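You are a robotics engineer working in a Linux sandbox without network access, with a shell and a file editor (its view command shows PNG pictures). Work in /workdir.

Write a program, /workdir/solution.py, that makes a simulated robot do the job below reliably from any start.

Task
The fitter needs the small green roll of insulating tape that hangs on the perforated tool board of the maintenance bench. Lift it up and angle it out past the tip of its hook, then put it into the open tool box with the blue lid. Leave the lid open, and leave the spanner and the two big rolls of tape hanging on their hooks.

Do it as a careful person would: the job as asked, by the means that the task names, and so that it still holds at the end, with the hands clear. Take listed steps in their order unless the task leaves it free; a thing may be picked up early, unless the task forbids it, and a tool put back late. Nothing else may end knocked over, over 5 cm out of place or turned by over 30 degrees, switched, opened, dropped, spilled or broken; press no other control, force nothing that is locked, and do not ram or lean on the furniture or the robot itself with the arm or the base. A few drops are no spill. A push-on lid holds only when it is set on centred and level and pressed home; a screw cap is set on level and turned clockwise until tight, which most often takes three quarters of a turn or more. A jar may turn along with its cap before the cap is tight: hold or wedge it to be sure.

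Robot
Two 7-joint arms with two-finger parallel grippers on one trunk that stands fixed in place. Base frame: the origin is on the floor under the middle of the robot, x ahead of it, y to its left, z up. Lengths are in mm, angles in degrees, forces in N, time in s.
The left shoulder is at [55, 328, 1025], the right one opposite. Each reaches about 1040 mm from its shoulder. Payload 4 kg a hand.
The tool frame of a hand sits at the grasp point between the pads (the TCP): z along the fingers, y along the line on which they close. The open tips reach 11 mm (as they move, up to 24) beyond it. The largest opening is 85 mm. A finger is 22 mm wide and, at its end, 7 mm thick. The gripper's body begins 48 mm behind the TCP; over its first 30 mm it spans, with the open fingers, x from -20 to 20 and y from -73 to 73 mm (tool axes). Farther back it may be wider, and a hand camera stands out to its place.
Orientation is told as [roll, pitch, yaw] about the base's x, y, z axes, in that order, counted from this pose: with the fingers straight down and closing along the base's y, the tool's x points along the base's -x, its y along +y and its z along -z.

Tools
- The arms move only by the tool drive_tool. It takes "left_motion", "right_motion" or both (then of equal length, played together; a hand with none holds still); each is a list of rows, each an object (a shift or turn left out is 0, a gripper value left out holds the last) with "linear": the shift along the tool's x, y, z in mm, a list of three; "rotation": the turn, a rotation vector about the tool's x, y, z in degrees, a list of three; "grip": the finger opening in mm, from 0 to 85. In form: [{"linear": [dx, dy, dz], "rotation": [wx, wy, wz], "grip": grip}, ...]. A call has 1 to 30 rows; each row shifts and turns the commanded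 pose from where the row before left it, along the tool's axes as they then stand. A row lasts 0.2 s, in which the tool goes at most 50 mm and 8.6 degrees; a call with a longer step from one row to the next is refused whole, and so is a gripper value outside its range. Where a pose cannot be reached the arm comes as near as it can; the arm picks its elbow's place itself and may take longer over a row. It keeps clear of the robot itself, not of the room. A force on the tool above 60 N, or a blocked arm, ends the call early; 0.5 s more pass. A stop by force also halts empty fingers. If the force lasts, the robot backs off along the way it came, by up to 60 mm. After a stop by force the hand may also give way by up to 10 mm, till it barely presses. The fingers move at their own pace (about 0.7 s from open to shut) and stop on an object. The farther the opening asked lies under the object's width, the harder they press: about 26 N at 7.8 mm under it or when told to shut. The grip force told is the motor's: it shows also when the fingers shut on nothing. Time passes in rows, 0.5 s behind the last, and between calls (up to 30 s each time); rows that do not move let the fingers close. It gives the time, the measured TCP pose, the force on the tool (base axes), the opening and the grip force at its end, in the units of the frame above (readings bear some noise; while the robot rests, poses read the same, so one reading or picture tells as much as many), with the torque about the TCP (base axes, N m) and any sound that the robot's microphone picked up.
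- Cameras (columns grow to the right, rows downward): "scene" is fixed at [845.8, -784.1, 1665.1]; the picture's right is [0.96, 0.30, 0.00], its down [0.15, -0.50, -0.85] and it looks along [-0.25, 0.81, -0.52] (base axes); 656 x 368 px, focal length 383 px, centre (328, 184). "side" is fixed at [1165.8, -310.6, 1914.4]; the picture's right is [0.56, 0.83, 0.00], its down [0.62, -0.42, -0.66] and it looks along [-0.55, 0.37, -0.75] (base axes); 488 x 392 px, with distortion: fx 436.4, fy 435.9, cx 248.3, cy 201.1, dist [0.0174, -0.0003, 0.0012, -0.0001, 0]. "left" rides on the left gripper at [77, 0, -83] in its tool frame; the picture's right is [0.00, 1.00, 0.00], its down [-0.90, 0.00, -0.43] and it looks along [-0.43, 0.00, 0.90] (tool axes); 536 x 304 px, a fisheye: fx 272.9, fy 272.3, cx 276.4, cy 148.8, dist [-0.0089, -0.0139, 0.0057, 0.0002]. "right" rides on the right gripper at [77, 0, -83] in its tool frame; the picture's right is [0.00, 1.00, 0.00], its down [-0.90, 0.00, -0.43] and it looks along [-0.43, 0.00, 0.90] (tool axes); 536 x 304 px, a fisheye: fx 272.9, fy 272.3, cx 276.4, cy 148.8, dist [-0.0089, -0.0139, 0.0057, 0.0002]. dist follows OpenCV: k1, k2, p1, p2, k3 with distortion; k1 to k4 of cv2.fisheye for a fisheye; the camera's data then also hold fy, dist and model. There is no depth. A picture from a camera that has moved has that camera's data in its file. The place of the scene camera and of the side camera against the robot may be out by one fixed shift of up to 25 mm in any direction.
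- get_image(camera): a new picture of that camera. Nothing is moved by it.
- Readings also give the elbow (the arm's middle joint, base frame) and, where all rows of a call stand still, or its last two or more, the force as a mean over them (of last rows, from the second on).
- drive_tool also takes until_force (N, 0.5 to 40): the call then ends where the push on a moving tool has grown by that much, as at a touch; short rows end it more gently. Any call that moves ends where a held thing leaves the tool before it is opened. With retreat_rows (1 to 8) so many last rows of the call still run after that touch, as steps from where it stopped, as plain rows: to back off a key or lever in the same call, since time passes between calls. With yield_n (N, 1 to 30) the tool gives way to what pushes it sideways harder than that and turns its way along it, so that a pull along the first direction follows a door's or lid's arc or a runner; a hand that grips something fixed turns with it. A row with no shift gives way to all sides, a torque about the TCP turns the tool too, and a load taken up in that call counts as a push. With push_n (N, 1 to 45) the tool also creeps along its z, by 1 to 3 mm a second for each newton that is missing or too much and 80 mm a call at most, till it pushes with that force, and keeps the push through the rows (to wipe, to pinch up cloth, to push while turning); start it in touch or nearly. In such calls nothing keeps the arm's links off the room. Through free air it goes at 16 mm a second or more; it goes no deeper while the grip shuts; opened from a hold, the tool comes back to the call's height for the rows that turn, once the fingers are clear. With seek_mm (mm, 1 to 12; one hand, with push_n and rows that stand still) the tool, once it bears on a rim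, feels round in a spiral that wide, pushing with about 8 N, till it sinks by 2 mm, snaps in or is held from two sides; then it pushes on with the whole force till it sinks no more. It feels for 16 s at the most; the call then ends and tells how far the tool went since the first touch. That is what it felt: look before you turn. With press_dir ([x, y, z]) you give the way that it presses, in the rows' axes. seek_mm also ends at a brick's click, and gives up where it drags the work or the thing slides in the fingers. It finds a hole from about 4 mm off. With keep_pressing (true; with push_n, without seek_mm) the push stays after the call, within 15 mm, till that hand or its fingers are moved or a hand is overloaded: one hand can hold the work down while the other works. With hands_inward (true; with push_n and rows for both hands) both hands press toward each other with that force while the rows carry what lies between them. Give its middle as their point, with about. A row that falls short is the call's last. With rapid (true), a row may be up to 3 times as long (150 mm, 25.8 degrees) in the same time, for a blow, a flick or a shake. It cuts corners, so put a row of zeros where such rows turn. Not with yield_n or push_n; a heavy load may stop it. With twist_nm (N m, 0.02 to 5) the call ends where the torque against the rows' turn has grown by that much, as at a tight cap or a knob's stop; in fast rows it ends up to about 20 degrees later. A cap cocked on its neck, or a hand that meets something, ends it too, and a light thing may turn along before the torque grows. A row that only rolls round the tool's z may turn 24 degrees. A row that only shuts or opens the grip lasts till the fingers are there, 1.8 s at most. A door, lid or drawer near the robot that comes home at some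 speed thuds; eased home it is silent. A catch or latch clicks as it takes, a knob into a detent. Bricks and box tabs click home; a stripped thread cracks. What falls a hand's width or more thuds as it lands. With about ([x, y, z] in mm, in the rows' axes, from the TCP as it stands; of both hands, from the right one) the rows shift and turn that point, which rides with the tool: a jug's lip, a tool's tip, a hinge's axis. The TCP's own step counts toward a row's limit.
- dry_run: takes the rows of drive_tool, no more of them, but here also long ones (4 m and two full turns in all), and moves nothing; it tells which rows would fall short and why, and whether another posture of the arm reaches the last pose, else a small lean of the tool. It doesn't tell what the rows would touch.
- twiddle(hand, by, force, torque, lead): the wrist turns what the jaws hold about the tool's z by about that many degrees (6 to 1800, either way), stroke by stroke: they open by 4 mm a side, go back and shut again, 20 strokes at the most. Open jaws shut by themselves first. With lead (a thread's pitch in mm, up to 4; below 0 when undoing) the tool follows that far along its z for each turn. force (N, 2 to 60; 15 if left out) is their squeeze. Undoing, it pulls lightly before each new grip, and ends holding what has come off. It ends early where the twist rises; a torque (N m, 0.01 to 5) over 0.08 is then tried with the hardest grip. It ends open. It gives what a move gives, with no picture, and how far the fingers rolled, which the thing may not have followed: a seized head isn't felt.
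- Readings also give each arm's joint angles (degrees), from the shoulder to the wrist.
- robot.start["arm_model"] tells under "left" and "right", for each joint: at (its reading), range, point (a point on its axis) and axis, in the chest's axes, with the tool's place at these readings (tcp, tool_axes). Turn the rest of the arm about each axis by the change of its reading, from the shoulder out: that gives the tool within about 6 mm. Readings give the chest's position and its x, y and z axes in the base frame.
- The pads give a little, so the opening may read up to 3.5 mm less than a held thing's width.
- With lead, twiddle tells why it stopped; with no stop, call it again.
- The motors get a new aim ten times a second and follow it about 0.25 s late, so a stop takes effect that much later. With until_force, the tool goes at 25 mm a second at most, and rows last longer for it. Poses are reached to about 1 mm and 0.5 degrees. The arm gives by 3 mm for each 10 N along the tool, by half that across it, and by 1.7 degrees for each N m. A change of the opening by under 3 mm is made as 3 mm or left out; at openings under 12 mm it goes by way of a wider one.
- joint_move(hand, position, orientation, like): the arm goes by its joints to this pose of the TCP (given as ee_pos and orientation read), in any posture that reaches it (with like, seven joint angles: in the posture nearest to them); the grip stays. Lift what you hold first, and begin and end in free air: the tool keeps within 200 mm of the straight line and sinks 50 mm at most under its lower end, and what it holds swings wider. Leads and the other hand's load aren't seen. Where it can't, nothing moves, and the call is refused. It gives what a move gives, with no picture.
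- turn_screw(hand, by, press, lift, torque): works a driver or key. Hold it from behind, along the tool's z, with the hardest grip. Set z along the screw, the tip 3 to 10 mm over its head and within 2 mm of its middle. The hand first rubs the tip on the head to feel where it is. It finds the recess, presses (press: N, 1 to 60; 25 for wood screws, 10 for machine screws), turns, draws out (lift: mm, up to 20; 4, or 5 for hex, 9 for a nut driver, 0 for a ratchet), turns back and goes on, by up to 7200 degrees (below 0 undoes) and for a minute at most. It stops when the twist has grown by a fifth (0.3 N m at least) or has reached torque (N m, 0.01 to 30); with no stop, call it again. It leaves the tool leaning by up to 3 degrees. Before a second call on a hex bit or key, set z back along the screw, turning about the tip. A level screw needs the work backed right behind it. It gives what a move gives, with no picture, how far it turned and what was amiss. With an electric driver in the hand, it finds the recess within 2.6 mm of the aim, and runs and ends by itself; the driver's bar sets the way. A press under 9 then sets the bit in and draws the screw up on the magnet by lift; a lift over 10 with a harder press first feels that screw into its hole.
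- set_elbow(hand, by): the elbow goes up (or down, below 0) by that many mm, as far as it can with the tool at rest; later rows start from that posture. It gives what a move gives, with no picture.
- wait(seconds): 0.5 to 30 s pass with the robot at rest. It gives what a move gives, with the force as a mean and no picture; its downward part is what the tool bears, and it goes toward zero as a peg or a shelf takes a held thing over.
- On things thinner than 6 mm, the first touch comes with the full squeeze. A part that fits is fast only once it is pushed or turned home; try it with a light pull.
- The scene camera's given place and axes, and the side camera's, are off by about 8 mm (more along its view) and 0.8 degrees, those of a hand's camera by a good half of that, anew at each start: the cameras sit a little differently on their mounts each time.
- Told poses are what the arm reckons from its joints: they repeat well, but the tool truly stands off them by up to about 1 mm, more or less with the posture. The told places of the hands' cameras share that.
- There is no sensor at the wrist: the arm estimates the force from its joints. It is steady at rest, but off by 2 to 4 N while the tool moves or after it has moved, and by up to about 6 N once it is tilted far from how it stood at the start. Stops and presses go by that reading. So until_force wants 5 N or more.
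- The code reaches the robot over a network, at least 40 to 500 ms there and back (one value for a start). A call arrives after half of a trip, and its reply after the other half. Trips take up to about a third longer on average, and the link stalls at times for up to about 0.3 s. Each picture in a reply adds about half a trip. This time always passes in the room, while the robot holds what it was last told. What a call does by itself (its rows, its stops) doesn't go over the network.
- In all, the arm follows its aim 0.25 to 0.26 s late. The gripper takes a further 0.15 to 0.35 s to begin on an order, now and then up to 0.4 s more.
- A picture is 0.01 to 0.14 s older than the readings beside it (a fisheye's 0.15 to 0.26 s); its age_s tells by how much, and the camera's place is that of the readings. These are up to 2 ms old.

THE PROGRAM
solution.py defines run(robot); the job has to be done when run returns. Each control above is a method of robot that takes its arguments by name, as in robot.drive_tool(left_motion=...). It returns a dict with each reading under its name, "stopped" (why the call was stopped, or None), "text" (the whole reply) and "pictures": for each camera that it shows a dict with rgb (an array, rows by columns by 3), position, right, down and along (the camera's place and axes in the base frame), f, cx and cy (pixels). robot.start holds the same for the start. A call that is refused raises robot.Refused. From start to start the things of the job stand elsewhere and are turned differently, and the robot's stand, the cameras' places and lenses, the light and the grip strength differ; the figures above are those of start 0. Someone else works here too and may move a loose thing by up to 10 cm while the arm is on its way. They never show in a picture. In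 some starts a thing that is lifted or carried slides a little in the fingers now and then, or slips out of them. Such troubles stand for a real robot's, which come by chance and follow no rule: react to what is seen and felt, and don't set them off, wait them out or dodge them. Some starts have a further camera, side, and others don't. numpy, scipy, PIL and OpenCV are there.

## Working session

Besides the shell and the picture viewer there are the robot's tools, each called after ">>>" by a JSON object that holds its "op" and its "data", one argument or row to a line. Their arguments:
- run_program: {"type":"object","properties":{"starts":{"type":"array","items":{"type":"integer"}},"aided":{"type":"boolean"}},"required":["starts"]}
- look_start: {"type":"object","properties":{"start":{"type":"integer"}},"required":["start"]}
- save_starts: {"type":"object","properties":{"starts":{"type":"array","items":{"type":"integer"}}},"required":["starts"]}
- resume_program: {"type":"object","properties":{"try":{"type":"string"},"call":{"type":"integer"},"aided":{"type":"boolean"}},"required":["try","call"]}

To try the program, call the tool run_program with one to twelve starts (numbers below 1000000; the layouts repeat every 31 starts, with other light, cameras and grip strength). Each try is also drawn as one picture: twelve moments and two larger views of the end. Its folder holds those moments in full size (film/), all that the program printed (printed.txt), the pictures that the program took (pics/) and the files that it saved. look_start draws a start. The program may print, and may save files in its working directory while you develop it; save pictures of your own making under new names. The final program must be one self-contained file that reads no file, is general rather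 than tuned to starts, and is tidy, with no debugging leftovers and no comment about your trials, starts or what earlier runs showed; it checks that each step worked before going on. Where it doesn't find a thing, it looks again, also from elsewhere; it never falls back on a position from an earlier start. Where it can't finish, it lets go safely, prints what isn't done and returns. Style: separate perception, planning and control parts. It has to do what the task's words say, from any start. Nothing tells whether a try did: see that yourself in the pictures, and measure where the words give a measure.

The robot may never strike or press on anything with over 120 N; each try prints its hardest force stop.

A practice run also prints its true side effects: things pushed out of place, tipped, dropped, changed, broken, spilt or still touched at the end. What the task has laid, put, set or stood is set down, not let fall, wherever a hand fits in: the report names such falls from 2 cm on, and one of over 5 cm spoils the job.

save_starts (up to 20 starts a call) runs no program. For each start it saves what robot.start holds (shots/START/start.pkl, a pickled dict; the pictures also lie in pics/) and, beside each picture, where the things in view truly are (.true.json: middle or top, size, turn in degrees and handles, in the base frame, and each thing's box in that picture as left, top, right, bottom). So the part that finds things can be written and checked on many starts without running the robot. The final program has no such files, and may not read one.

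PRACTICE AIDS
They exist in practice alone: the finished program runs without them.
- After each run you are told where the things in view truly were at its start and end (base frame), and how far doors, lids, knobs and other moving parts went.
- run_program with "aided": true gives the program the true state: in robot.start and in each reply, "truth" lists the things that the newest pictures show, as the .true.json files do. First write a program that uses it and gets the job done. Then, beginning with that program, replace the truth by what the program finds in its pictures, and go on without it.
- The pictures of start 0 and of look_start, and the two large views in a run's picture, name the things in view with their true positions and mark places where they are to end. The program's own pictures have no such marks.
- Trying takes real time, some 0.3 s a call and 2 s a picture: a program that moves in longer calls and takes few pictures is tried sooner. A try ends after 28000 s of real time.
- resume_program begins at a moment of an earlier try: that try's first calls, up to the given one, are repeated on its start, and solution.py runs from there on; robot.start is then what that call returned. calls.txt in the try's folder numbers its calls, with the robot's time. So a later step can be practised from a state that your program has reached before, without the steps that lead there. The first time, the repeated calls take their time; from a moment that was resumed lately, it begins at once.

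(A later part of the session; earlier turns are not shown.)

```bash
cd /workdir; cat src/d_control.py src/e_job.py
```

```text
# ------------------------------------------------------------------- control

class Control:
    """Moves the arms and keeps the newest readings."""

    def __init__(self, robot):
        self.robot, self.readings = robot, robot.start

    def call(self, name, **arguments):
        try:
            reply = getattr(self.robot, name)(**arguments)
        except self.robot.Refused as refusal:
            raise Refusal(f"{name} was refused: {refusal}") from None
        if "left_ee_pos" in reply:
            self.readings = reply
        return reply

    def pose(self, hand):
        turning = Rotation.from_euler("xyz", self.readings[hand + "_orientation"], degrees=True)
        return Pose(np.array(self.readings[hand + "_ee_pos"]), turning.as_matrix() @ FINGERS_DOWN)

    def posture(self, hand):
        return np.array(self.readings[hand + "_joint angles"])

    def opening(self, hand):
        return self.readings[hand + "_opening"]

    def force(self, hand):
        return np.array(self.readings[hand + "_wrist_force"])

    def settle(self):
        self.call("wait", seconds=0.5)

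    def picture(self, camera):
        return self.call("get_image", camera=camera)["pictures"][camera]

    def grip(self, hand, opening):
        self.call("drive_tool", **{hand + "_motion": [{"grip": opening}, {}, {}]})

    def glide(self, hand, poses, step=20.0, angle=4.0, until_force=None):
        """Pass the poses on straight lines; tell why the move was stopped, or None."""
        at, rows = self.pose(hand), []
        for goal in poses:
            for pose in at.line_to(goal, step, angle):
                rows.append({"linear": at.to_local(pose.p).tolist(),
                             "rotation": at.turn_to(pose).tolist()})
                at = pose
        guard = {} if until_force is None else {"until_force": until_force}
        for first in range(0, len(rows), 30):
            motion = {hand + "_motion": rows[first:first + 30]}
            stopped = self.call("drive_tool", **motion, **guard)["stopped"]
            if stopped:
                return stopped
        return None

    def swing(self, hand, pose, posture):
        """Go by the joints; tell why the move was stopped, or None."""
        angles = Rotation.from_matrix(pose.R @ FINGERS_DOWN).as_euler("xyz", degrees=True)
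        return self.call("joint_move", hand=hand, position=pose.p.tolist(),
                         orientation=angles.tolist(), like=posture.tolist())["stopped"]


# ----------------------------------------------------------------------- job

OPEN, SQUEEZE, LET_GO = 85.0, 48.0, 76.0     # openings asked for
HELD_OPENINGS = (54.0, 66.0)                 # openings read with the roll between the pads
ROUGH_DOUBT, FINE_DOUBT = 35.0, 5.0          # of the fixed cameras, and of the hand cameras
MOST_SETBACKS = 14


class Job:
    """Looks, plans and moves step by step, and checks each step."""

    def __init__(self, robot):
        self.control = Control(robot)
        self.arms = {hand: Arm(robot.start, hand) for hand in HANDS}
        self.fixed_cameras = [name for name in robot.start["pictures"] if name not in HANDS]
        self.eyes = {hand: View(robot.start["pictures"][hand]) for hand in HANDS}
        self.mounts = {hand: self.control.pose(hand).inverse() @ self.eyes[hand].camera
                       for hand in HANDS}
        self.camera_shifts = {}
        self.box_as_seen = {}
        self.holds = dict.fromkeys(HANDS)
        self.off_hook = False
        self.world = World()
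        self.rng = np.random.default_rng(0)

    # -- moving

    def balls(self, hand):
        """The balls that cover an arm as it stands, with its base."""
        middles, radii = self.arms[hand].balls(self.control.posture(hand), self.holds[hand])
        base_middles, base_radii = self.arms[hand].base_balls()
        return np.r_[middles[0], base_middles], np.r_[radii, base_radii]

    def planner(self, hand, hold=None, alone=False):
        """A planner for the arm as it stands; alone, it counts on the other one making way."""
        other = other_hand(hand)
        return Planner(hand, self.arms[hand], self.control.posture(hand), hold or self.holds[hand],
                       self.world, self.rng,
                       self.arms[other].base_balls() if alone else self.balls(other))

    def swing(self, hand, posture, halvings=2):
        """Go one leg of a path; tell whether the arm then stands as planned."""
        arm = self.arms[hand]
        try:
            stopped = self.control.swing(hand, arm.pose(posture), posture)
        except Refusal:
            halves = (self.control.posture(hand) + posture) / 2, posture
            return halvings > 0 and all(self.swing(hand, half, halvings - 1) for half in halves)
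        self.check_grip(hand)
        if stopped:
            self.doubt_box()
            raise Trouble(f"the {hand} arm was stopped on its way: {stopped}")
        reached = self.control.posture(hand)
        (planned_balls, reached_balls), _ = arm.balls([posture, reached])
        return (np.abs(reached - posture).max() < 45
                and np.linalg.norm(reached_balls - planned_balls, axis=1).max() < 25)

    def travel(self, route):
        """Take the arm to the route's beginning on a clear path; tell whether it got there."""
        for _ in range(3):
            stops = self.planner(route.hand).path_to(route.postures[0])
            if stops is None:
                return False
            if all(self.swing(route.hand, stop) for stop in stops):
                return True
        return False

    def make_way(self, route):
        """Move the other arm aside if it is near the route; tell whether the route is free."""
        other = other_hand(route.hand)
        middles, radii = self.arms[route.hand].balls(route.postures)

        def room():
            return Planner.ball_gap(middles, radii, *self.balls(other)).min()

        if room() < 65:
            busy = middles.reshape(-1, 3), np.tile(radii, len(middles))
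            any(self.travel(parking) for parking in varied(self.planner(other).parking(*busy)))
        return room() > 35

    def begin(self, routes):
        """Go to the beginning of the best route that can be got to, and return that route."""
        for route in varied(routes):
            if self.make_way(route) and self.travel(route):
                return route
        raise Trouble("there is no clear way for the arm")

    def holder(self):
        return next((hand for hand in HANDS if self.holds[hand] is not None), None)

    def check_grip(self, hand):
        low, high = HELD_OPENINGS
        if self.holds[hand] is not None and not low < self.control.opening(hand) < high:
            self.holds[hand] = None
            raise Trouble("the roll has slipped out of the fingers")

    # -- looking

    def view(self, camera, picture=None):
        """A new picture; that of a hand camera with its place set right by the pads."""
        middles, radii = (np.concatenate(part) for part in zip(*map(self.balls, HANDS)))
        view = View(picture or self.control.picture(camera), (middles, radii + 3))
        if camera in self.camera_shifts:
            shift = self.control.pose(camera).R @ self.camera_shifts[camera]
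            view.camera = view.camera.shifted(shift)
        return view

    def hand_view(self, hand):
        """A picture from a hand at rest; with open fingers it also tells the camera's place."""
        self.control.settle()
        picture, opening = self.control.picture(hand), self.control.opening(hand)
        if opening > OPEN - 2:
            shift = camera_shift(View(picture), self.control.pose(hand), opening)
            if shift is not None:
                self.camera_shifts[hand] = shift
        return self.view(hand, picture)

    def look(self, points, toward, cone, distances, recognise, places=1):
        """Show the points to a hand camera, from so many places at most, until recognise
        finds something in the view; return that, or None."""
        tried = []
        for _ in range(places):
            routes = [route for hand in HANDS for route in self.planner(hand).viewpoints(
                self.eyes[hand], self.mounts[hand], points, toward, cone, distances, tried)]
            view = self.hand_view(self.begin(sorted(routes, key=lambda r: -r.merit)).hand)
            found = recognise(view)
            if found is not None:
                return found
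            tried.append(view.camera.p)
        return None

    def sweep(self, hand):
        """Pictures from a hand that turns on the spot, feeling its way, and then turns back."""
        home, passed, views = self.control.pose(hand), [], []
        for pitch, yaw in ((30, 0), (60, 0), (60, 35), (60, -35)):
            pose = Pose(home.p + 80 * UP, turn(UP, yaw) @ turn([0, 1, 0], -pitch) @ home.R)
            if self.control.glide(hand, [pose], until_force=8):
                break
            passed.append(pose)
            views.append(self.hand_view(hand))
        self.control.glide(hand, passed[::-1] + [home], until_force=15)
        return views

    def survey(self):
        """Find the bench and the box roughly, without going near them."""
        views = [self.view(name, picture)
                 for name, picture in self.control.robot.start["pictures"].items()]
        for hand in (*HANDS[::-1], None):
            bench = find_bench(views)
            box = bench and find_box(views, bench)
            if box:
                self.world = World(bench, box, ROUGH_DOUBT, ROUGH_DOUBT)
                return
            if hand:
                views += self.sweep(hand) + [self.view(name) for name in self.fixed_cameras]
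        raise Trouble("the roll or the tool box was not found")

    def hanging_roll(self, view, reach, doubt):
        """Measure the roll on its hook and set the bench frame by it; None if it isn't there."""
        hook = self.world.hook
        roll = fit_roll(view, hook.p, reach, hook.R[:, 1], axis_doubt=4)
        if roll is None or abs(roll.centre[2] - hook.p[2]) > 20:
            return None
        place = np.r_[roll.centre[:2], self.world.bench.p[2]]
        self.world = replace(self.world, bench=Pose(place, hook.R), bench_doubt=doubt)
        return Pose(roll.centre, hook.R)

    def inspect_hook(self):
        hook = self.world.hook
        points = hook.to_base(grid((-70, 70), [0], (-70, 70)))
        return self.look(points, -hook.R[:, 1], 58, (300, 520),
                         lambda view: self.hanging_roll(view, 110, 2 * FINE_DOUBT), places=2)

    def measured_box(self, view):
        """The box's pose from a hand camera's view; or None, with a new rough place noted."""
        box, seen = fit_box(view, self.world.box, ROUGH_DOUBT + 25)
        if seen < 0.5:
            views = [view] + [self.view(name) for name in self.fixed_cameras]
            self.world = replace(self.world, box=find_box(views, self.world.bench) or self.world.box)
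            box, seen = fit_box(view, self.world.box, 50)
        return box if seen >= 0.5 else None

    def inspect_box(self):
        """Measure the box with a hand camera, and note how the fixed cameras see it."""
        box = self.world.box
        points = (box @ LID).to_base(grid((-200, 0, 200), (0, 208), (-50, 0)))
        box = self.look(points, unit(UP - 0.25 * box.R[:, 1]), 50, (330, 560), self.measured_box, 2)
        if box is None:
            raise Trouble("the tool box is not seen well")
        self.world = replace(self.world, box=box, box_doubt=FINE_DOUBT)
        self.box_as_seen = {name: fit_box(self.view(name), box, 50)[0] for name in self.fixed_cameras}

    def doubt_box(self, rough_place=None):
        self.world = replace(self.world, box=rough_place or self.world.box, box_doubt=ROUGH_DOUBT)
        self.box_as_seen = {}

    def box_has_moved(self):
        """Ask the fixed cameras; where they see it elsewhere, take that as a rough place."""
        for name, before in self.box_as_seen.items():
            now, box = moved_box(self.view(name), before), self.world.box
            if now is not None:
                self.doubt_box(Pose.upright(box.p + now.p - before.p, box.yaw + now.yaw - before.yaw))
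                return True
        return False

    def know_box(self):
        if self.world.box_doubt > FINE_DOUBT or self.box_has_moved():
            self.inspect_box()

    def inspect_hold(self, hand):
        """See how the roll lies in the fingers now."""
        view, tool, hold = self.hand_view(hand), self.control.pose(hand), self.holds[hand]
        self.check_grip(hand)
        roll = fit_roll(view, tool.to_base(hold.centre), 35, tool.R @ hold.axis, axis_doubt=15)
        if roll is not None:
            axis = tool.R.T @ roll.axis
            self.holds[hand] = Hold(tool.to_local(roll.centre), axis * np.sign(axis @ hold.axis))
        return self.holds[hand]

    def inspect_loose_roll(self, place):
        points = place + grid((-60, 60), (-60, 60), [0])
        return self.look(points, UP, 50, (260, 480), lambda view: fit_roll(view, place, 130), 2)

    def find_loose_roll(self):
        """Measure the roll where it has come to lie, on the bench or in the box."""
        areas = self.world.bench.to_base(grid((-250, 100, 400), (-100, -480), [0]))
        for area in (None, self.world.box.p, *areas):
            try:
                if area is None:
                    views = [self.view(name) for name in (*self.fixed_cameras, *HANDS)]
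                else:
                    points = area + grid((-130, 130), (-130, 130), [0])
                    views = [self.look(points, UP, 45, (400, 650), lambda view: view)]
                for place in loose_sightings(views, self.world):
                    roll = self.inspect_loose_roll(place)
                    if roll is not None:
                        return roll
            except Trouble as trouble:
                print(f"While looking for the roll: {trouble}.")
        self.off_hook = False
        raise Trouble("the roll was not found")

    # -- taking

    def go_for_roll(self, routes_of):
        """Go with open fingers to where the best way to take the roll begins, and return it.
        A way from which the same arm gets on into the box easily is better."""
        choices = []
        for hand in HANDS:
            planner = self.planner(hand, alone=True)
            takings = routes_of(planner)
            for hold in list({id(route.hold): route.hold for route in takings}.values())[:2]:
                layings = self.planner(hand, hold, alone=True).box_routes(thrift=0)
                choices += [replace(route, merit=route.merit + onward_merit(route, layings))
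                            for route in takings if route.hold is hold]
        if not choices:
            raise Trouble("the roll is out of reach")
        route = self.begin(sorted(choices, key=lambda r: -r.merit))
        if self.control.opening(route.hand) < OPEN - 2:
            self.control.grip(route.hand, OPEN)
        if self.box_has_moved():
            raise Trouble("the tool box has been moved")
        return route

    def seize(self, route, poses):
        """From the nearer pose to look from, go around the roll and grip it."""
        hand = route.hand
        stopped = self.control.glide(hand, [poses[2]], step=5, until_force=8)
        if not stopped:
            self.control.grip(hand, SQUEEZE)
            low, high = HELD_OPENINGS
            if low < self.control.opening(hand) < high:
                self.holds[hand] = route.hold
                return
            self.control.grip(hand, OPEN)
        self.control.glide(hand, [poses[1], poses[0]], step=10)
        raise Trouble(f"the fingers did not get hold of the roll: {stopped or 'wrong width'}")

    def take_from_hook(self):
        route = self.go_for_roll(Planner.hook_routes)
        hand = route.hand
        for reach in (45, 20):
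            hook = self.hanging_roll(self.hand_view(hand), reach, FINE_DOUBT)
            if hook is None:
                raise Trouble("the roll is not seen on its hook")
            poses = unhooking_poses(hook, route.hold, route.lean)
            if reach > 20 and self.control.glide(hand, poses[1:2], step=12):
                raise Trouble("the hand was stopped on its way to the hook")
        self.seize(route, [pose.shifted(1.5 * UP) for pose in poses])
        self.unhook(hand, poses)

    def unhook(self, hand, poses):
        """Lift the roll and angle it out; where it catches, give way to the hook and go on."""
        grip, way_out = poses[2], poses[3:-1]
        done, relief = 0, 0.0
        for _ in range(4):
            before = self.control.force(hand)
            ahead = [pose.shifted(relief * UP) for pose in way_out[done:]]
            stopped = self.control.glide(hand, ahead, step=4, angle=2.5, until_force=8)
            if self.control.opening(hand) < HELD_OPENINGS[0]:
                self.control.grip(hand, OPEN)
                self.control.glide(hand, poses[:1], step=10)
                self.check_grip(hand)
            if not stopped:
                self.off_hook = True
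                self.control.glide(hand, poses[-1:], step=12)
                self.check_grip(hand)
                return
            at = self.control.pose(hand).p - relief * UP
            done = max(0, int(np.argmin([np.linalg.norm(pose.p - at) for pose in way_out])) - 1)
            relief += 3.5 * np.sign(self.control.force(hand)[2] - before[2])
        self.control.glide(hand, way_out[done::-1] + [grip], step=4, angle=2.5, until_force=15)
        self.control.grip(hand, OPEN)
        self.holds[hand] = None
        self.control.glide(hand, [poses[1], poses[0]], step=10)
        raise Trouble("the roll caught on its hook and was hung back")

    def take_up(self, roll):
        self.off_hook = True
        height = self.world.bench.p[2]
        roll = resting(roll, roll.axis, height)
        route = self.go_for_roll(lambda planner: planner.lifting_routes(roll))
        hand, sense = route.hand, route.poses[2].R @ route.hold.axis
        for reach in (45, 25):
            seen = fit_roll(self.hand_view(hand), roll.centre, reach, roll.axis)
            if seen is None:
                raise Trouble("the roll is no longer where it lay")
            roll = resting(seen, sense, height)
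            poses = lifting_poses(roll, route.hold, route.lean)
            if reach > 25 and self.control.glide(hand, poses[1:2], step=12):
                raise Trouble("the hand was stopped on its way to the roll")
        self.seize(route, poses)
        self.control.glide(hand, poses[3:], step=12)
        self.check_grip(hand)

    # -- laying

    def lay(self, route):
        """From the route's beginning lower the roll till it touches, let go and rise again;
        return the place where it was let go."""
        hand, top, bottom = route.hand, route.poses[0], route.poses[-1]
        floor = route.hold.lowest(bottom)
        hold = self.inspect_hold(hand)
        if np.linalg.norm(hold.centre - route.hold.centre) > 8 or hold.axis @ route.hold.axis < 0.98:
            raise Trouble("the roll has shifted in the fingers")
        bottom = bottom.shifted((floor - hold.lowest(bottom)) * UP)
        stopped = self.control.glide(hand, [bottom.shifted(10 * UP)], step=6, until_force=8)
        if not stopped:
            self.control.glide(hand, [bottom.shifted(-8 * UP)], step=1.2, until_force=5)
        arrived = self.control.pose(hand).p[2] < bottom.p[2] + 15
        if arrived:
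            self.control.grip(hand, LET_GO)
            self.holds[hand] = None
        self.control.glide(hand, [self.control.pose(hand).shifted(25 * UP)], step=6)
        self.control.glide(hand, [top], step=15)
        self.check_grip(hand)
        if not arrived:
            self.doubt_box()
            raise Trouble(f"the hand was stopped on its way down: {stopped}")
        self.control.grip(hand, OPEN)
        return bottom.to_base(hold.centre)

    def lay_on_bench(self, hand):
        routes = self.planner(hand, alone=True).bench_routes(self.arms[other_hand(hand)])
        if not routes:
            raise Trouble("there is no free place on the bench")
        return self.lay(self.begin(routes))

    def deliver(self, hand):
        """Lay the roll into the box; where this hold can't, on the bench to take it anew."""
        self.know_box()
        self.inspect_hold(hand)
        routes = self.planner(hand, alone=True).box_routes()
        if not routes:
            return self.lay_on_bench(hand)
        route = self.begin(routes)
        if self.box_has_moved():
            raise Trouble("the tool box has been moved")
        return self.lay(route)

    def let_go_safely(self):
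        for _ in range(3):
            try:
                if self.holder() is not None:
                    self.lay_on_bench(self.holder())
            except Trouble as trouble:
                print(f"While putting the roll down: {trouble}.")

    # -- the whole

    def lies_in_box(self, roll):
        self.know_box()
        return self.world.over_box(roll.centre, 15) and roll.centre[2] < self.world.box.p[2] + 70

    def advance(self):
        """Do what is next; tell whether the roll is seen to lie in the box."""
        hand = self.holder()
        if hand is not None:
            place = self.deliver(hand)
            roll = fit_roll(self.hand_view(hand), place, 90) or self.find_loose_roll()
        elif not self.off_hook and self.inspect_hook():
            self.know_box()
            self.take_from_hook()
            return False
        else:
            self.know_box()
            roll = self.find_loose_roll()
        if self.lies_in_box(roll):
            return True
        self.take_up(roll)
        return False

    def do(self):
        self.survey()
        setbacks = 0
        for _ in range(2 * MOST_SETBACKS):
            try:
                if self.advance():
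                    return
            except Trouble as trouble:
                print(f"Setback: {trouble}.")
                setbacks += 1
                if setbacks == MOST_SETBACKS:
                    break
        self.let_go_safely()
        raise Trouble("too many setbacks")


def other_hand(hand):
    return HANDS[hand == "left"]


def run(robot):
    try:
        Job(robot).do()
        print("Done: the roll lies in the tool box.")
    except Trouble as trouble:
        print(f"Not done: the roll is not in the tool box ({trouble}).")
```

```bash
cd /workdir; cat src/b_see.py
```

```text
# ---------------------------------------------------------------- perception

GREEN, LID_BLUE = 0.28, 0.42   # least colour strengths of the roll and of the lid


class View:
    """A picture with its camera's model, and maps of how green, blue and light it is."""

    def __init__(self, picture, robot_balls=None):
        axes = np.c_[picture["right"], picture["down"], picture["along"]]
        self.camera = Pose(np.array(picture["position"], float),
                           Rotation.from_matrix(axes).as_matrix())
        self.focal = np.array([picture["f"], picture.get("fy", picture["f"])], float)
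        self.middle = np.array([picture["cx"], picture["cy"]], float)
        self.fisheye = picture.get("model") == "fisheye"
        self.lens = np.array(picture.get("dist", np.zeros(5)), float)
        self.colour = cv2.GaussianBlur(np.asarray(picture["rgb"], np.float32), (0, 0), 0.7)
        self.size = np.array(self.colour.shape[1::-1])
        level = np.log(self.colour + 12)
        pixels = level[::4, ::4].reshape(-1, 3)
        greyish = pixels[(np.ptp(pixels, axis=1) < 0.2) & (pixels[:, 1] > 4)]
        if len(greyish) > 100:
            level -= np.median(greyish - greyish[:, 1:2], axis=0)
        red, green, blue = level.transpose(2, 0, 1)
        self.green = green - np.maximum(red, blue)
        self.blue = blue - (red + green) / 2
        self.light = level.mean(2)
        self.free = np.ones(self.green.shape, np.float32)
        if robot_balls is not None:
            self.hide(*robot_balls)

    def hide(self, middles, radii):
        """Mark the part of the picture that the robot takes up."""
        rays = self.ray_grid(4)
        toward = middles - self.camera.p
        distance = np.linalg.norm(toward, axis=1)
        apart = distance > radii + 5
        widths = np.sqrt(1 - (radii[apart] / distance[apart]) ** 2)
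        free = (rays @ unit(toward[apart]).T < widths).all(-1).astype(np.float32)
        self.free = cv2.resize(free, tuple(self.size.tolist()), interpolation=cv2.INTER_NEAREST)

    def ray_grid(self, step):
        columns, rows = np.meshgrid(*(np.arange(step / 2, n, step) for n in self.size))
        return self.rays(np.c_[columns.ravel(), rows.ravel()]).reshape(*rows.shape, 3)

    def project(self, points):
        return self.project_local(self.camera.to_local(points))

    def project_local(self, points):
        """Pixels of points in the camera's frame; far off the picture for those behind it."""
        side, depth, k = points[..., :2], points[..., 2:], self.lens
        if self.fisheye:
            radius = np.linalg.norm(side, axis=-1, keepdims=True) + 1e-9
            angle = np.minimum(np.arctan2(radius, depth), 1.6)
            a2 = angle * angle
            flat = side / radius * angle * (1 + a2 * (k[0] + a2 * (k[1] + a2 * (k[2] + a2 * k[3]))))
        else:
            flat = np.clip(side / np.maximum(depth, 1e-3), -2, 2)
            r2 = (flat ** 2).sum(-1, keepdims=True)
            skew = k[[3, 2]]
            flat = (flat * (1 + r2 * (k[0] + r2 * (k[1] + r2 * k[4])) + 2 * (flat @ skew)[..., None])
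                    + r2 * skew)
        return flat * self.focal + self.middle

    def rays(self, pixels):
        flat = ((np.asarray(pixels, float) - self.middle) / self.focal).reshape(-1, 1, 2)
        undistort = cv2.fisheye.undistortPoints if self.fisheye else cv2.undistortPoints
        flat = undistort(flat, np.eye(3), self.lens)[:, 0]
        return unit(np.c_[flat, np.ones(len(flat))] @ self.camera.R.T)

    @staticmethod
    def sample(image, pixels):
        """The image's values at the pixels; 0 outside of it."""
        values = ndimage.map_coordinates(image, pixels.reshape(-1, 2).T[::-1], order=1)
        return values.reshape(pixels.shape[:-1])

    def scale_at(self, point):
        """Pixels per mm."""
        return self.focal[0] / np.linalg.norm(point - self.camera.p)

    def at_height(self, pixel, height):
        """Where a pixel's ray meets a level plane, or None."""
        ray = self.rays([pixel])[0]
        distance = (height - self.camera.p[2]) / ray[2] if abs(ray[2]) > 0.05 else -1
        return self.camera.p + distance * ray if distance > 0 else None


def grid_search(score, start, spans, rounds):
    """Maximise score (of many parameter rows at once) on ever finer grids."""
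    best, spans = np.array(start, float), np.array(spans, float)
    steps = grid(*[np.linspace(-1, 1, 9)] * len(best))
    steps = steps[np.argsort(np.abs(steps).sum(1))]
    for _ in range(rounds):
        tries = best + steps * spans
        best = tries[np.argmax(score(tries, spans))]
        spans = spans * 0.4
    return best


def outward_normals(pixels, ahead, inner):
    """Unit normals of edges that run from pixels to ahead, pointing away from inner."""
    normals = unit((ahead - pixels)[:, ::-1] * [1, -1] + 1e-9)
    return normals * np.sign(((pixels - inner) * normals).sum(1, keepdims=True))


# -- the hand camera's true place

def camera_shift(view, tool, opening):
    """How far the hand camera sits off its told place (tool frame), judged by the open pads."""
    x, front, back = PAD_HALF_WIDTH, OPEN_TIP_REACH, OPEN_TIP_REACH - PAD_LENGTH
    share = np.linspace(0.12, 0.88, 10)[:, None]
    points, normals = [], []
    for side in (-1, 1):
        face, rear = side * opening / 2, side * (opening / 2 + PAD_THICKNESS)
        corners = np.array([(-x, face, back), (-x, face, front), (x, face, front),
                            (x, rear, front), (x, rear, back)])
        corners = view.camera.to_local(tool.to_base(corners))
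        inner = view.project_local(corners.mean(0))
        for a, b, count in zip(corners, corners[1:], (10, 10, 5, 10)):
            edge = a + (share if count == 10 else np.linspace(0.2, 0.9, count)[:, None]) * (b - a)
            points.append(edge)
            normals.append(outward_normals(view.project_local(edge),
                                           view.project_local(edge + unit(b - a)), inner))
    points, normals = np.concatenate(points), np.concatenate(normals)

    def darker_inside(shifts, reach):
        pixels = view.project_local(points - shifts[:, None])
        step = (view.sample(view.light, pixels + reach * normals)
                - view.sample(view.light, pixels - reach * normals))
        return np.tanh(step / 0.5).mean(1)

    shifts = grid(range(-10, 11), range(-10, 11), range(-20, 21, 2))
    best = shifts[np.argmax(darker_inside(shifts, 1.8))]
    best = grid_search(lambda tries, _: darker_inside(tries, 1.2), best, (1.5, 1.5, 3), 3)
    if darker_inside(best[None], 1.8)[0] < 0.25:
        return None
    return tool.R.T @ view.camera.R @ best - PAD_BEVEL


# -- the roll

@dataclass
class Roll:
    centre: np.ndarray
    axis: np.ndarray


def green_patches(view):
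    """Middle pixel, diameter and mask of each green patch."""
    labels, _ = ndimage.label(cv2.dilate((view.green > GREEN).astype(np.uint8), np.ones((3, 3))))
    patches = []
    for number, box in enumerate(ndimage.find_objects(labels), 1):
        mask = (labels == number) & (view.green > GREEN)
        if mask[box].sum() >= 25:
            middle, radius = cv2.minEnclosingCircle(cv2.findNonZero(mask.astype(np.uint8)))
            patches.append((np.array(middle), 2 * radius, mask))
    return patches


def roll_sightings(view, height):
    """Places at that height where a green patch could be the roll, with its size against
    the roll's."""
    found = []
    for pixel, diameter, _ in green_patches(view):
        place = view.at_height(pixel, height)
        if place is not None:
            slant = 1.0 if view.fisheye else view.rays([pixel])[0] @ view.camera.R[:, 2]
            expected = 2 * ROLL_RADIUS * view.scale_at(place) / slant ** 1.5
            found.append((place, diameter / expected))
    return found


def green_outline(view, mask):
    """Rays through the edge of a green patch, to a fraction of a pixel."""
    contours, _ = cv2.findContours(mask.astype(np.uint8), cv2.RETR_LIST, cv2.CHAIN_APPROX_NONE)
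    pixels = np.concatenate(contours)[:, 0].astype(float)
    pixels = pixels[((pixels > 3) & (pixels < view.size - 4)).all(1)][::2]
    smooth = cv2.GaussianBlur(mask.astype(np.float32), (0, 0), 2)
    normals = -unit(np.stack([view.sample(g, pixels) for g in np.gradient(smooth)[::-1]], 1) + 1e-9)
    across = pixels[:, None] + np.linspace(-3, 4, 15)[:, None] * normals[:, None]
    red, green, blue = view.colour.transpose(2, 0, 1)
    profile = view.sample(green - (red + blue) / 2, across)
    inside, outside = profile[:, :2].mean(1, keepdims=True), profile[:, -2:].mean(1, keepdims=True)
    covered = np.clip((profile - outside) / np.maximum(inside - outside, 1), 0, 1).mean(1)
    return view.rays(pixels + (7.5 * covered - 3.25)[:, None] * normals)


def fit_roll(view, near, reach, axis=None, axis_doubt=30.0):
    """The roll's pose from its outline and its core, within reach of a place; or None.
    The axis found points away from the camera."""
    toward = unit(near - view.camera.p)
    patches = [(diameter, view.rays([pixel])[0], mask) for pixel, diameter, mask in green_patches(view)
               if np.linalg.norm(view.camera.p + view.rays([pixel])[0]
                                 * np.linalg.norm(near - view.camera.p) - near) < reach]
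    if not patches:
        return None
    diameter, toward, mask = max(patches, key=lambda patch: patch[0])
    for _, ray, part in patches:
        if np.linalg.norm(ray - toward) * view.focal[0] < 0.8 * diameter:
            mask = mask | part
    if diameter < 25:
        return None
    across = unit(np.cross(toward, view.camera.R[:, 0]))
    frame = Pose(view.camera.p, np.c_[np.cross(across, toward), across, toward])
    rays = green_outline(view, mask) @ frame.R
    flat = rays[:, :2] / rays[:, 2:]
    angles = np.linspace(0, 2 * np.pi, 72, endpoint=False)
    circle = np.c_[np.cos(angles), np.sin(angles)]

    def axes_of(guess):
        return Rotation.from_rotvec([guess[3], guess[4], 0], degrees=True).as_matrix()

    def misses(guess):
        """How far each edge point lies from the outline or from the core's rim, in mm."""
        centre, axes = guess[:3], axes_of(guess)
        ring, half = centre + ROLL_RADIUS * circle @ axes[:, :2].T, ROLL_HALF_WIDTH * axes[:, 2]
        rims = np.r_[ring - half, ring + half]
        support = (rims[:, :2] / rims[:, 2:] @ circle.T).max(0)
        outer = (flat @ circle.T - support).max(1) * centre[2]
        face = centre - half
        on_face = rays * (face @ axes[:, 2] / np.maximum(rays @ axes[:, 2], 0.05))[:, None] - face
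        inner = np.linalg.norm(on_face, axis=1) - CORE_RADIUS
        return np.where(np.abs(inner) < np.abs(outer), inner, outer)

    expected = None if axis is None else frame.R.T @ axis * np.sign(axis @ toward)

    def residuals(guess):
        lean = np.zeros(3) if axis is None else axes_of(guess)[:, 2] - expected
        return np.r_[misses(guess), np.degrees(lean) / axis_doubt]

    distance = 2.06 * ROLL_RADIUS * view.focal[0] / diameter
    limits = (-30, -30, 0.65 * distance, -120, -120), (30, 30, 1.3 * distance, 120, 120)
    starts = [(0, 0, distance, *(tilt * circle[k])) for tilt in (25, 65) for k in range(0, 72, 12)]
    if axis is not None:
        spin = unit(np.cross([0, 0, 1], expected) + 1e-9) * np.degrees(np.arccos(expected[2]))
        starts = [(0, 0, distance, *spin[:2]), (*frame.to_local(near), *spin[:2])]

    def refined(guess, loss):
        return optimize.least_squares(residuals, np.clip(guess, *limits), bounds=limits,
                                      loss=loss, f_scale=0.6, max_nfev=25)

    fits = [refined(refined(start, "soft_l1").x, "cauchy") for start in starts]
    best = min(fits, key=lambda fit: fit.cost).x
    roll = Roll(frame.to_base(best[:3]), frame.R @ axes_of(best)[:, 2])
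    agreeing = np.mean(np.abs(misses(best)) < 1.0 + 0.003 * best[2])
    return roll if agreeing > 0.55 and np.linalg.norm(roll.centre - near) < reach else None


def loose_sightings(views, world):
    """Places on the bench or in the box where the views show something like the roll."""
    found = sorted(((abs(size - 1), k, place) for k, view in enumerate(views)
                    for place, size in roll_sightings(view, world.bench.p[2] + 15)
                    if 0.4 < size < 1.6 and world.inside_bench(place) > -30), key=lambda e: e[:2])
    places = []
    for _, _, place in found:
        if all(np.linalg.norm(place - other) > 80 for other in places):
            places.append(place)
    return places


def resting(roll, sense, height):
    """The roll with its axis in the given sense, laid exactly flat where it nearly is."""
    axis = roll.axis * np.sign(roll.axis @ sense)
    if abs(axis[2]) > 0.97 and roll.centre[2] < height + 22:
        return Roll(np.r_[roll.centre[:2], height + ROLL_HALF_WIDTH], np.sign(axis[2]) * UP)
    return Roll(roll.centre, axis)


# -- the bench

def pipe_heading(view, bench_place):
    """The board's heading for a roll over that place, and how well the blue pipe agrees."""
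    tries = grid(np.arange(0, 360, 0.5), range(-36, 37, 6))
    along = np.c_[np.cos(np.radians(tries[:, 0])), np.sin(np.radians(tries[:, 0])), 0 * tries[:, 0]]
    inward = np.cross(UP, along)
    facing = inward @ (bench_place - view.camera.p) > 0
    tries, along, inward = tries[facing], along[facing, None], inward[facing, None]
    x, y, z = np.linspace(*AIR_PIPE, 60).T[:, :, None]
    pipe = bench_place + x * along + (y + tries[:, 1, None, None]) * inward + z * UP
    blue = np.clip(view.blue, 0, 1.2)
    aside = 16 * inward + 16 * UP
    ridge = view.sample(blue, view.project(pipe)) - np.maximum(
        view.sample(blue, view.project(pipe + aside)), view.sample(blue, view.project(pipe - aside)))
    scores = np.maximum(ridge, 0).sum(1)
    return tries[np.argmax(scores), 0], scores.max()


def find_bench(views):
    """The bench frame from the hanging roll and the air pipe under it, or None."""
    found = []
    for view in views:
        for place, size in roll_sightings(view, BENCH_HEIGHT + HOOK_OVER_BENCH):
            if 0.7 < size < 1.4:
                place = place - HOOK_OVER_BENCH * UP
                found.append((place, *pipe_heading(view, place)))
    found = [entry for entry in found if entry[2] > 3]
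    if not found:
        return None
    best_place, best_heading, _ = max(found, key=lambda entry: entry[2])
    places, headings, weights = zip(*[
        (place, wrapped(heading - best_heading), score) for place, heading, score in found
        if np.linalg.norm(place - best_place) < 120 and abs(wrapped(heading - best_heading)) < 8])
    return Pose.upright(np.mean(places, 0), best_heading + np.average(headings, weights=weights))


# -- the tool box

def placed(points, tries, height):
    """Points of the box frame for each row (x, y, yaw) of tries."""
    cos, sin = np.cos(np.radians(tries[:, 2:])), np.sin(np.radians(tries[:, 2:]))
    x, y, z = points.T
    return np.stack([tries[:, :1] + cos * x - sin * y, tries[:, 1:2] + sin * x + cos * y,
                     height + z + 0 * cos], -1)


def surface(low, high, step):
    """Points on a block's faces, and the outward area vector that each stands for."""
    low, high = np.array(low, float), np.array(high, float)
    counts = np.ceil((high - low) / step)
    cell = (high - low) / counts
    points, areas = [], []
    for axis in range(3):
        for sign, level in ((-1, low[axis]), (1, high[axis])):
            face = grid(*[[level] if k == axis else low[k] + cell[k] * (np.arange(counts[k]) + 0.5)
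                          for k in range(3)])
            points.append(face)
            areas.append(np.tile(sign * np.eye(3)[axis] * cell.prod() / cell[axis], (len(face), 1)))
    return np.concatenate(points), np.concatenate(areas)


def box_cover(view, tries, height, step):
    """For each try, the seen area (in lids) that agrees with a blue lid on a dark body,
    less the area that does not."""
    blue = np.clip((view.blue - LID_BLUE) / 0.15, -1, 1)
    lid_like = np.where(blue > 0, blue, blue * view.free)
    dark = np.clip((np.percentile(view.light, 35) - view.light) / 0.2, -1, 1)
    body_like = np.where(blue > 0, 0.0, np.where(dark > 0, 0.15, 0.6) * dark) * view.free
    lid_points, lid_areas = surface((-195, 8, -50), (195, 204, 0), step)
    body = surface((-BOX_HALF_LENGTH, -BOX_HALF_WIDTH, 0),
                   (BOX_HALF_LENGTH, BOX_HALF_WIDTH, BOX_HEIGHT), 2 * step)
    total = 0.0
    for (points, areas), evidence in (((LID.to_base(lid_points), lid_areas @ LID.R.T), lid_like),
                                      (body, body_like)):
        spots = placed(points, tries, height)
        facing = (placed(areas, tries * [0, 0, 1], 0) * unit(view.camera.p - spots)).sum(-1)
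        total += (np.maximum(facing, 0) * view.sample(evidence, view.project(spots))).sum(1)
    return total / (400 * 200)


def find_box(views, bench):
    """The box's pose, searched all over the bench top; or None."""
    height = bench.p[2]
    views = [view for view in views if bench.to_local(view.camera.p)[1] < 30]
    (x0, y0, _), (_, y1, _) = BENCH_TOP
    places = bench.to_base(grid(np.arange(x0 + 40, 600, 45), np.arange(y0 + 40, y1 - 100, 45), [0]))
    tries = np.array([(x, y, yaw) for x, y, _ in places for yaw in range(0, 360, 12)])
    scores = np.concatenate([sum(box_cover(view, part, height, 80) for view in views)
                             for part in np.array_split(tries, 8)])

    def score(rows, _=None):
        return sum(box_cover(view, rows, height, 45) for view in views)

    leads = []
    for _ in range(4):
        lead = tries[np.argmax(scores)]
        leads.append(grid_search(score, lead, (50, 50, 12), 2))
        scores[(np.linalg.norm(tries[:, :2] - lead[:2], axis=1) < 110)
               & (np.abs(wrapped(tries[:, 2] - lead[2])) < 30)] = -np.inf
    merits = score(np.array(leads))
    x, y, yaw = leads[np.argmax(merits)]
    return Pose.upright([x, y, height], yaw) if merits.max() > 0.25 else None


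def lid_outline(view, box):
    """Points (box frame) on the lid's outline as the view sees it, and their normals in pixels."""
    cuts = [(0, 0.12), (0.12, 0)]
    corners = LID.to_base([
        (sx * half * (1 - cut_x / 2), y + np.sign(106 - y) * 100 * cut_y, z)
        for half, low, high, z in LID_SECTIONS for y in (low, high) for sx in (-1, 1)
        for cut_x, cut_y in cuts])
    rays = unit(box.to_base(corners) - view.camera.p)
    toward = unit(rays.mean(0))
    across = unit(np.cross(toward, view.camera.R[:, 0]))
    flat = rays @ np.c_[np.cross(across, toward), across] / np.maximum(rays @ toward, 0.05)[:, None]
    hull = corners[cv2.convexHull(flat.astype(np.float32), returnPoints=False)[:, 0]]
    points, ahead = [], []
    for a, b in zip(hull, np.roll(hull, -1, 0)):
        count = int(np.linalg.norm(b - a) / 9) + 1
        edge = a + ((np.arange(count) + 0.5) / count)[:, None] * (b - a)
        points.append(edge)
        ahead.append(edge + unit(b - a))
    points, ahead = np.concatenate(points), np.concatenate(ahead)
    inner = 0.97 * points + 0.03 * corners.mean(0)
    return points, outward_normals(*(view.project(box.to_base(p)) for p in (points, ahead, inner)))


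def lid_edges(view, tries, height, reach):
    """Per try and point of the lid's outline: how much bluer it is inside than outside."""
    x, y, yaw = tries[0]
    points, normals = lid_outline(view, Pose.upright([x, y, height], yaw))
    pixels = view.project(placed(points, tries, height))
    smooth = cv2.GaussianBlur(np.clip(view.blue, 0.1, 0.8), (0, 0), 0.5 * reach)
    inside, outside = pixels - reach * normals, pixels + reach * normals
    seen = view.sample(view.free, inside) * view.sample(view.free, outside)
    return seen * (view.sample(smooth, inside) - view.sample(smooth, outside))


def lid_seen(view, box):
    """The share of the lid's outline that the view shows where this pose would have it."""
    return np.mean(lid_edges(view, np.array([[*box.p[:2], box.yaw]]), box.p[2], 2.5) > 0.15)


def fit_box(view, box, span):
    """The box's pose refined by the lid's outline, and the share of it that was seen."""
    height = box.p[2]
    scale = view.scale_at((box @ LID).p + 100 * UP)

    def score(tries, spans):
        return lid_edges(view, tries, height, max(1.5, 0.4 * spans[0] * scale)).mean(1)

    x, y, yaw = grid_search(score, [*box.p[:2], box.yaw], (span, span, span / 5), 5)
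    box = Pose.upright([x, y, height], yaw)
    return box, lid_seen(view, box)


def moved_box(view, before):
    """Where a fixed camera sees the box now, if that is clearly not as before; else None."""
    now, seen = max((fit_box(view, before, span) for span in (30, 110)), key=lambda fit: fit[1])
    ends = [(-BOX_HALF_LENGTH, 0, 0), (BOX_HALF_LENGTH, 0, 0)]
    shift = np.linalg.norm(now.to_base(ends) - before.to_base(ends), axis=1).max()
    return now if shift > 8 and seen > lid_seen(view, before) + 0.07 else None
```

```bash
cd /workdir; cat debug.py mock.py t5.py feas.py showlog.py
```

```text
# ======== development hooks ========
import pickle, functools, time, traceback
np.set_printoptions(precision=1, suppress=True, linewidth=200)
LOG = []; TRUTH = {}; JOB = [None]
def _truth(reply, clock):
    for t in reply.get('truth') or []:
        old = TRUTH.get(t['name'])
        if t['name'] == 'tool box' and old and np.abs(np.array(old['centre']) - t['centre']).max() > 1:
            print('   !! BOX MOVED', clock, old['centre'], old['yaw'], '->', t['centre'], t['yaw'])
        TRUTH[t['name']] = t
_call = Control.call
def call(self, name, **a):
    if not TRUTH: _truth(self.robot.start, 0)
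    r = _call(self, name, **a); _truth(r, self.readings['clock']); R = self.readings
    if name == 'get_image':
        LOG.append(dict(cam=a['camera'], pic=r['pictures'][a['camera']], truth=dict(TRUTH), stack=[f.name for f in traceback.extract_stack()], read={k: v for k, v in R.items() if k not in ('pictures', 'text', 'truth')}))
    elif name != 'wait':
        h = a.get('hand') or ('left' if 'left_motion' in a else 'right')
        dev = ' dq %.1f' % np.abs(self.posture(h) - a['like']).max() if 'like' in a else ''
        print('   %.1f %s %s' % (R['clock'], name[:5], h[0]), self.pose(h).p, 'q', self.posture(h).round(), 'F', self.force(h), 'o', self.opening(h), dev, 'gap %.0f' % JOB[0].planner(h).gap(self.posture(h))[0] if JOB[0].world.box else '', r['stopped'] or '', r.get('sound') or '')
    return r
Control.call = call
def _wrap(name):
    f = getattr(Job, name)
    @functools.wraps(f)
    def g(self, *a, **k):
        JOB[0] = self
        if name in ('begin', 'lay'): r = a[0]; print(name, r.hand, 'gap %.0f merit %.0f' % (r.gap, r.merit), 'slant %.0f' % np.degrees(np.arccos(r.hold.axis[2])), 'z', r.poses[2].R[:, 2] * 10, 'qend', r.postures[-1].round())
        out = f(self, *a, **k); w = self.world; t = TRUTH.get('insulating tape'); b = TRUTH.get('tool box'); m = ''
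        if name == 'hanging_roll': m = ('err %s yaw %.1f' % (w.bench.R.T @ (out.p - t['centre']), wrapped(w.bench.yaw - t['yaw'] + 170)) if t else str(out.p)) + ' shifts %s' % self.camera_shifts
        if name in ('survey', 'inspect_box'): m = 'box err %s %.1f' % (turn(UP, b['yaw']).T[:2] @ (w.box.p - b['centre']), wrapped(w.box.yaw - b['yaw'])) if b else '%s %.1f' % (w.box.p, w.box.yaw)
        if name == 'inspect_hold': m = 'c %s ax %s' % (out.centre, out.axis * 10) + (' true %s' % self.control.pose(a[0]).to_local(t['centre']) if t else '')
        if name in ('box_has_moved', 'find_loose_roll', 'inspect_loose_roll'): m = str(out)
        if name == 'lay' and t: m = 'true %s tilt %s' % (t['centre'], t['tilt'])
        if m: print(name, m)
        return out
    setattr(Job, name, g)
for _n in 'survey hanging_roll inspect_box inspect_hold box_has_moved begin lay find_loose_roll inspect_loose_roll'.split(): _wrap(_n)
_run = run
def run(robot):
    import sys
    out = sys.stdout
    class Tee:
        def __init__(s): s.f = open('full.txt', 'w')
        def write(s, x):
            s.f.write(x); s.f.flush()
            if x.startswith(('Setback', 'Done', 'Not done', 'While')): out.write(x + '\n')
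        def flush(s): out.flush()
    sys.stdout = Tee()
    try: _run(robot)
    finally:
        sys.stdout = out
        pickle.dump(LOG, open('log.pkl', 'wb'))
"""Kinematic mock: real planning and job logic, perception replaced by truth."""
import sys,time,os; sys.path.insert(0,'/workdir')
from dev import load
import sol; from sol import *
np.set_printoptions(precision=0,suppress=True,linewidth=200)
class Refused(Exception): pass
class Mock:
    Refused=Refused
    def __init__(s,start,move=0,slips=0,seed=0,verbose=False):
        d,T=load(start); s.start=d; t,b=T['insulating tape'],T['tool box']; s.rng=np.random.default_rng(seed); s.verbose=verbose
        s.w=World(Pose.upright(t['centre'][:2]+[820],t['yaw']-170),Pose.upright(b['centre'][:2]+[820],b['yaw']))
        s.arms={h:Arm(d,h) for h in HANDS}; s.q={h:s.arms[h].rest.copy() for h in HANDS}; s.o=dict.fromkeys(HANDS,85.); s.roll=Roll(s.w.hook.p,s.w.hook.R[:,1]); s.held=None
        s.slips=slips; s.travel=0; s.carry=0; s.mingap=999; s.n=0; s.events=[]; s.start_gap={h:s.gap(h,s.q[h][None])[0] for h in HANDS}; s.left_home=dict.fromkeys(HANDS,False)
        while move:
            a=s.rng.uniform(0,7); box=Pose.upright(s.w.box.p+move*np.array([np.cos(a),np.sin(a),0])*s.rng.uniform(.4,1),s.w.box.yaw+s.rng.uniform(-12,12))
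            c=np.r_[box.to_base(grid((-200,200),(-100,100),[0])),(box@LID).to_base(grid((-200,200),[208],[-55]))]
            old=s.w.box; s.w.box=box
            if s.w.inside_bench(c[:4]).min()>-40 and s.w.bench.to_local(c)[:,1].max()<-60 and all(s.gap(h,s.q[h][None])[0]>min(10,s.start_gap[h]-1) for h in HANDS): break
            s.w.box=old; move*=0.99
    def gap(s,h,Q,work=False):
        o=other_hand(h); m,r=s.arms[o].balls(s.q[o]); P=Planner(h,s.arms[h],s.q[h],None,s.w,None,(m[0],r)); m,r=s.arms[h].balls(Q)
        room=P.room_gaps(m,r)
        if work: room[:,Arm.LINK_BALLS:,:2]=999
        return np.minimum(room.min((1,2)),P.ball_gap(m,r,*P.other_balls))
    def reply(s,stopped=None):
        r={'stopped':stopped,'clock':0}; s.n+=1
        for h in HANDS:
            p=s.arms[h].pose(s.q[h]); r.update({h+'_ee_pos':p.p,h+'_orientation':Rotation.from_matrix(p.R@FINGERS_DOWN).as_euler('xyz',degrees=True),h+'_joint angles':s.q[h],h+'_opening':s.o[h],h+'_wrist_force':np.zeros(3)})
        return r
    def moved(s,h,Q,work):
        g=s.gap(h,Q,work)
        if s.left_home[h]: s.mingap=min(s.mingap,g.min())
        else: s.mingap=min(s.mingap,999 if g.min()>s.start_gap[h]-3 else g.min())
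        s.left_home[h]|=g[-1]>30
        L=np.linalg.norm(np.diff(s.arms[h].chain(Q)[2],axis=0),axis=1).sum(); s.travel+=Planner.distance(Q[1:],Q[:-1]).sum(); s.q[h]=Q[-1]
        if s.verbose: print('   ',h[0],'work' if work else 'joint',s.arms[h].pose(Q[-1]).p,Q[-1],'gap %.0f'%g.min())
        if s.held and s.held[0]==h:
            s.carry+=L; p=s.arms[h].pose(Q[-1]); s.roll=Roll(p.to_base(s.held[1]),p.R@s.held[2])
            if s.slips and not work and s.rng.uniform()<0.5:
                s.slips-=1; s.held=None; s.o[h]=48
                while True:
                    c=np.r_[s.roll.centre[:2]+s.rng.normal(size=2)*70,829.5]; l=np.abs(s.w.box.to_local(c)[:2])-[200,100]
                    if (l.max()>35 or l.max()<-38) and s.w.inside_bench(c)>10 and s.w.bench.to_local(c)[1]<5: break
                a=s.rng.uniform(0,7)
                s.roll=Roll(c,UP) if s.rng.uniform()<0.8 else Roll(c+21.5*UP,np.array([np.cos(a),np.sin(a),0])); s.events.append('slip to bench %s box %s %s'%(s.w.bench.to_local(c)[:2],s.w.box.to_local(c)[:2],'flat' if s.roll.axis[2] else 'rim')); return 'left'
    def joint_move(s,hand,position,orientation,like): return s.reply(s.moved(hand,np.linspace(s.q[hand],like,30),False))
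    def wait(s,seconds): return s.reply()
    def drive_tool(s,left_motion=None,right_motion=None,until_force=None):
        h='left' if left_motion else 'right'; arm=s.arms[h]; Q=[s.q[h]]; p=arm.pose(Q[0])
        for row in left_motion or right_motion:
            if 'grip' in row:
                l=p.to_local(s.roll.centre); s.o[h]=row['grip']
                if row['grip']<60 and np.linalg.norm(l)<30: s.held=(h,l,p.R.T@s.roll.axis); s.o[h]=61
                elif s.held and s.held[0]==h: s.held=None; s.events.append('laid z=%.0f'%s.roll.centre[2]); s.roll=Roll(np.r_[s.roll.centre[:2],830],UP)
            if 'linear' in row:
                p=p@Pose(np.array(row['linear']),Rotation.from_rotvec(row['rotation'],degrees=True).as_matrix()); q,ok=arm.solve(p.p,p.R[None],[Q[-1]],10); Q.append(q[0])
                if not ok[0]: s.events.append('SHORT')
        if len(Q)>1: s.moved(h,np.array(Q),True)
        return s.reply()
def trial(start,**k):
    m=Mock(start,**k)
    class V:
        def __init__(s,job,c): s.camera=job.control.pose(c)@job.mounts[c] if c in HANDS else None
    Job.view=lambda j,c,p=None:V(j,c); Job.hand_view=lambda j,h:V(j,h)
    n=lambda s:np.r_[m.rng.normal(size=2)*s,0]
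    sol.find_bench=lambda v:m.w.bench.shifted(n(12)); sol.find_box=lambda v,b:m.w.box.shifted(n(12)); sol.fit_box=lambda v,b,s:(m.w.box.shifted(n(2.5)),1); sol.moved_box=lambda v,b:None
    sol.fit_roll=lambda v,near,reach,axis=None,axis_doubt=0:Roll(m.roll.centre+n(.7),m.roll.axis) if np.linalg.norm(m.roll.centre-near)<reach else None
    sol.loose_sightings=lambda v,w:[m.roll.centre+n(15)]
    sol.print=lambda x:(m.events.append(x),m.verbose and print(x))
    b=Job.begin; l=Job.lay; g=Job.go_for_roll
    def lay(j,r): m.events.append('lay %s gap %.0f tilt %.0f'%(r.hand[0],r.gap,np.degrees(np.arccos(abs(r.poses[0].R[2]@r.hold.axis))))); return l(j,r)
    def go(j,f): r=g(j,f); m.events.append('take %s sl %.0f gap %.0f'%(r.hand[0],np.degrees(np.arccos(r.hold.axis[2])),r.gap)); return r
    Job.lay=lay; Job.go_for_roll=go; t=time.time()
    try: sol.run(m)
    finally: Job.lay=l; Job.go_for_roll=g
    ev=[e for i,e in enumerate(m.events) if e not in m.events[max(0,i-1):i] and not e.startswith(('laid','Done'))]
    print(start,k.get('seed',''),'OK ' if m.events[-1].startswith('Done') else 'FAIL','calls %d travel %.0f carry %.0f mingap %.0f %.0fs |'%(m.n,m.travel,m.carry,m.mingap,time.time()-t),'; '.join(ev),flush=True)
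if __name__=='__main__':
    k=eval('dict(%s)'%sys.argv[1])
    for s in sys.argv[2:]: trial(int(s),**k)
import mock, sol, time
from sol import *
pt=Planner.path_to
def path_to(s,g):
    t=time.time(); r=pt(s,g); print('path',s.hand,s.posture,g,'gaps',s.gap(np.array([s.posture,g])),'OK' if r else None,'%.1fs'%(time.time()-t)); return r
Planner.path_to=path_to
import sys
mock.trial(int(sys.argv[1]),verbose=True,**eval('dict(%s)'%''.join(sys.argv[2:])))
import sys,time; sys.path.insert(0,'/workdir')
from dev import *; from sol import *
np.set_printoptions(precision=0,suppress=True,linewidth=200)
def setup(s,doubt=5):
    d,T=load(s);t=T['insulating tape'];b=T['tool box']
    class R: start=d
    j=Job(R); j.world=World(Pose.upright(t['centre'][:2]+[820],t['yaw']-170),Pose.upright(b['centre'][:2]+[820],b['yaw']),2.5*doubt,doubt)
    return j
def slant(h): return round(np.degrees(np.arccos(h.axis[2])))
import pickle,sys,cv2,numpy as np
from dev import *
L=pickle.load(open(sys.argv[1]+'/log.pkl','rb')); idx=list(map(int,sys.argv[2:]))
if not idx:
    for i,e in enumerate(L): print(i,e['cam'],e['read']['clock'],[s for s in e['stack'][-9:] if s not in('call','picture','g','view','hand_view','<listcomp>')][-3:],e['truth'].get('insulating tape',{}).get('centre'))
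else:
    cv2.imwrite('view/log.png',montage([bgr(L[i]['pic'],0.8) for i in idx],2 if len(idx)<7 else 3,1.0 if len(idx)>2 else 1.4,[f"{i} {L[i]['cam']} {L[i]['read']['clock']}" for i in idx]))
```

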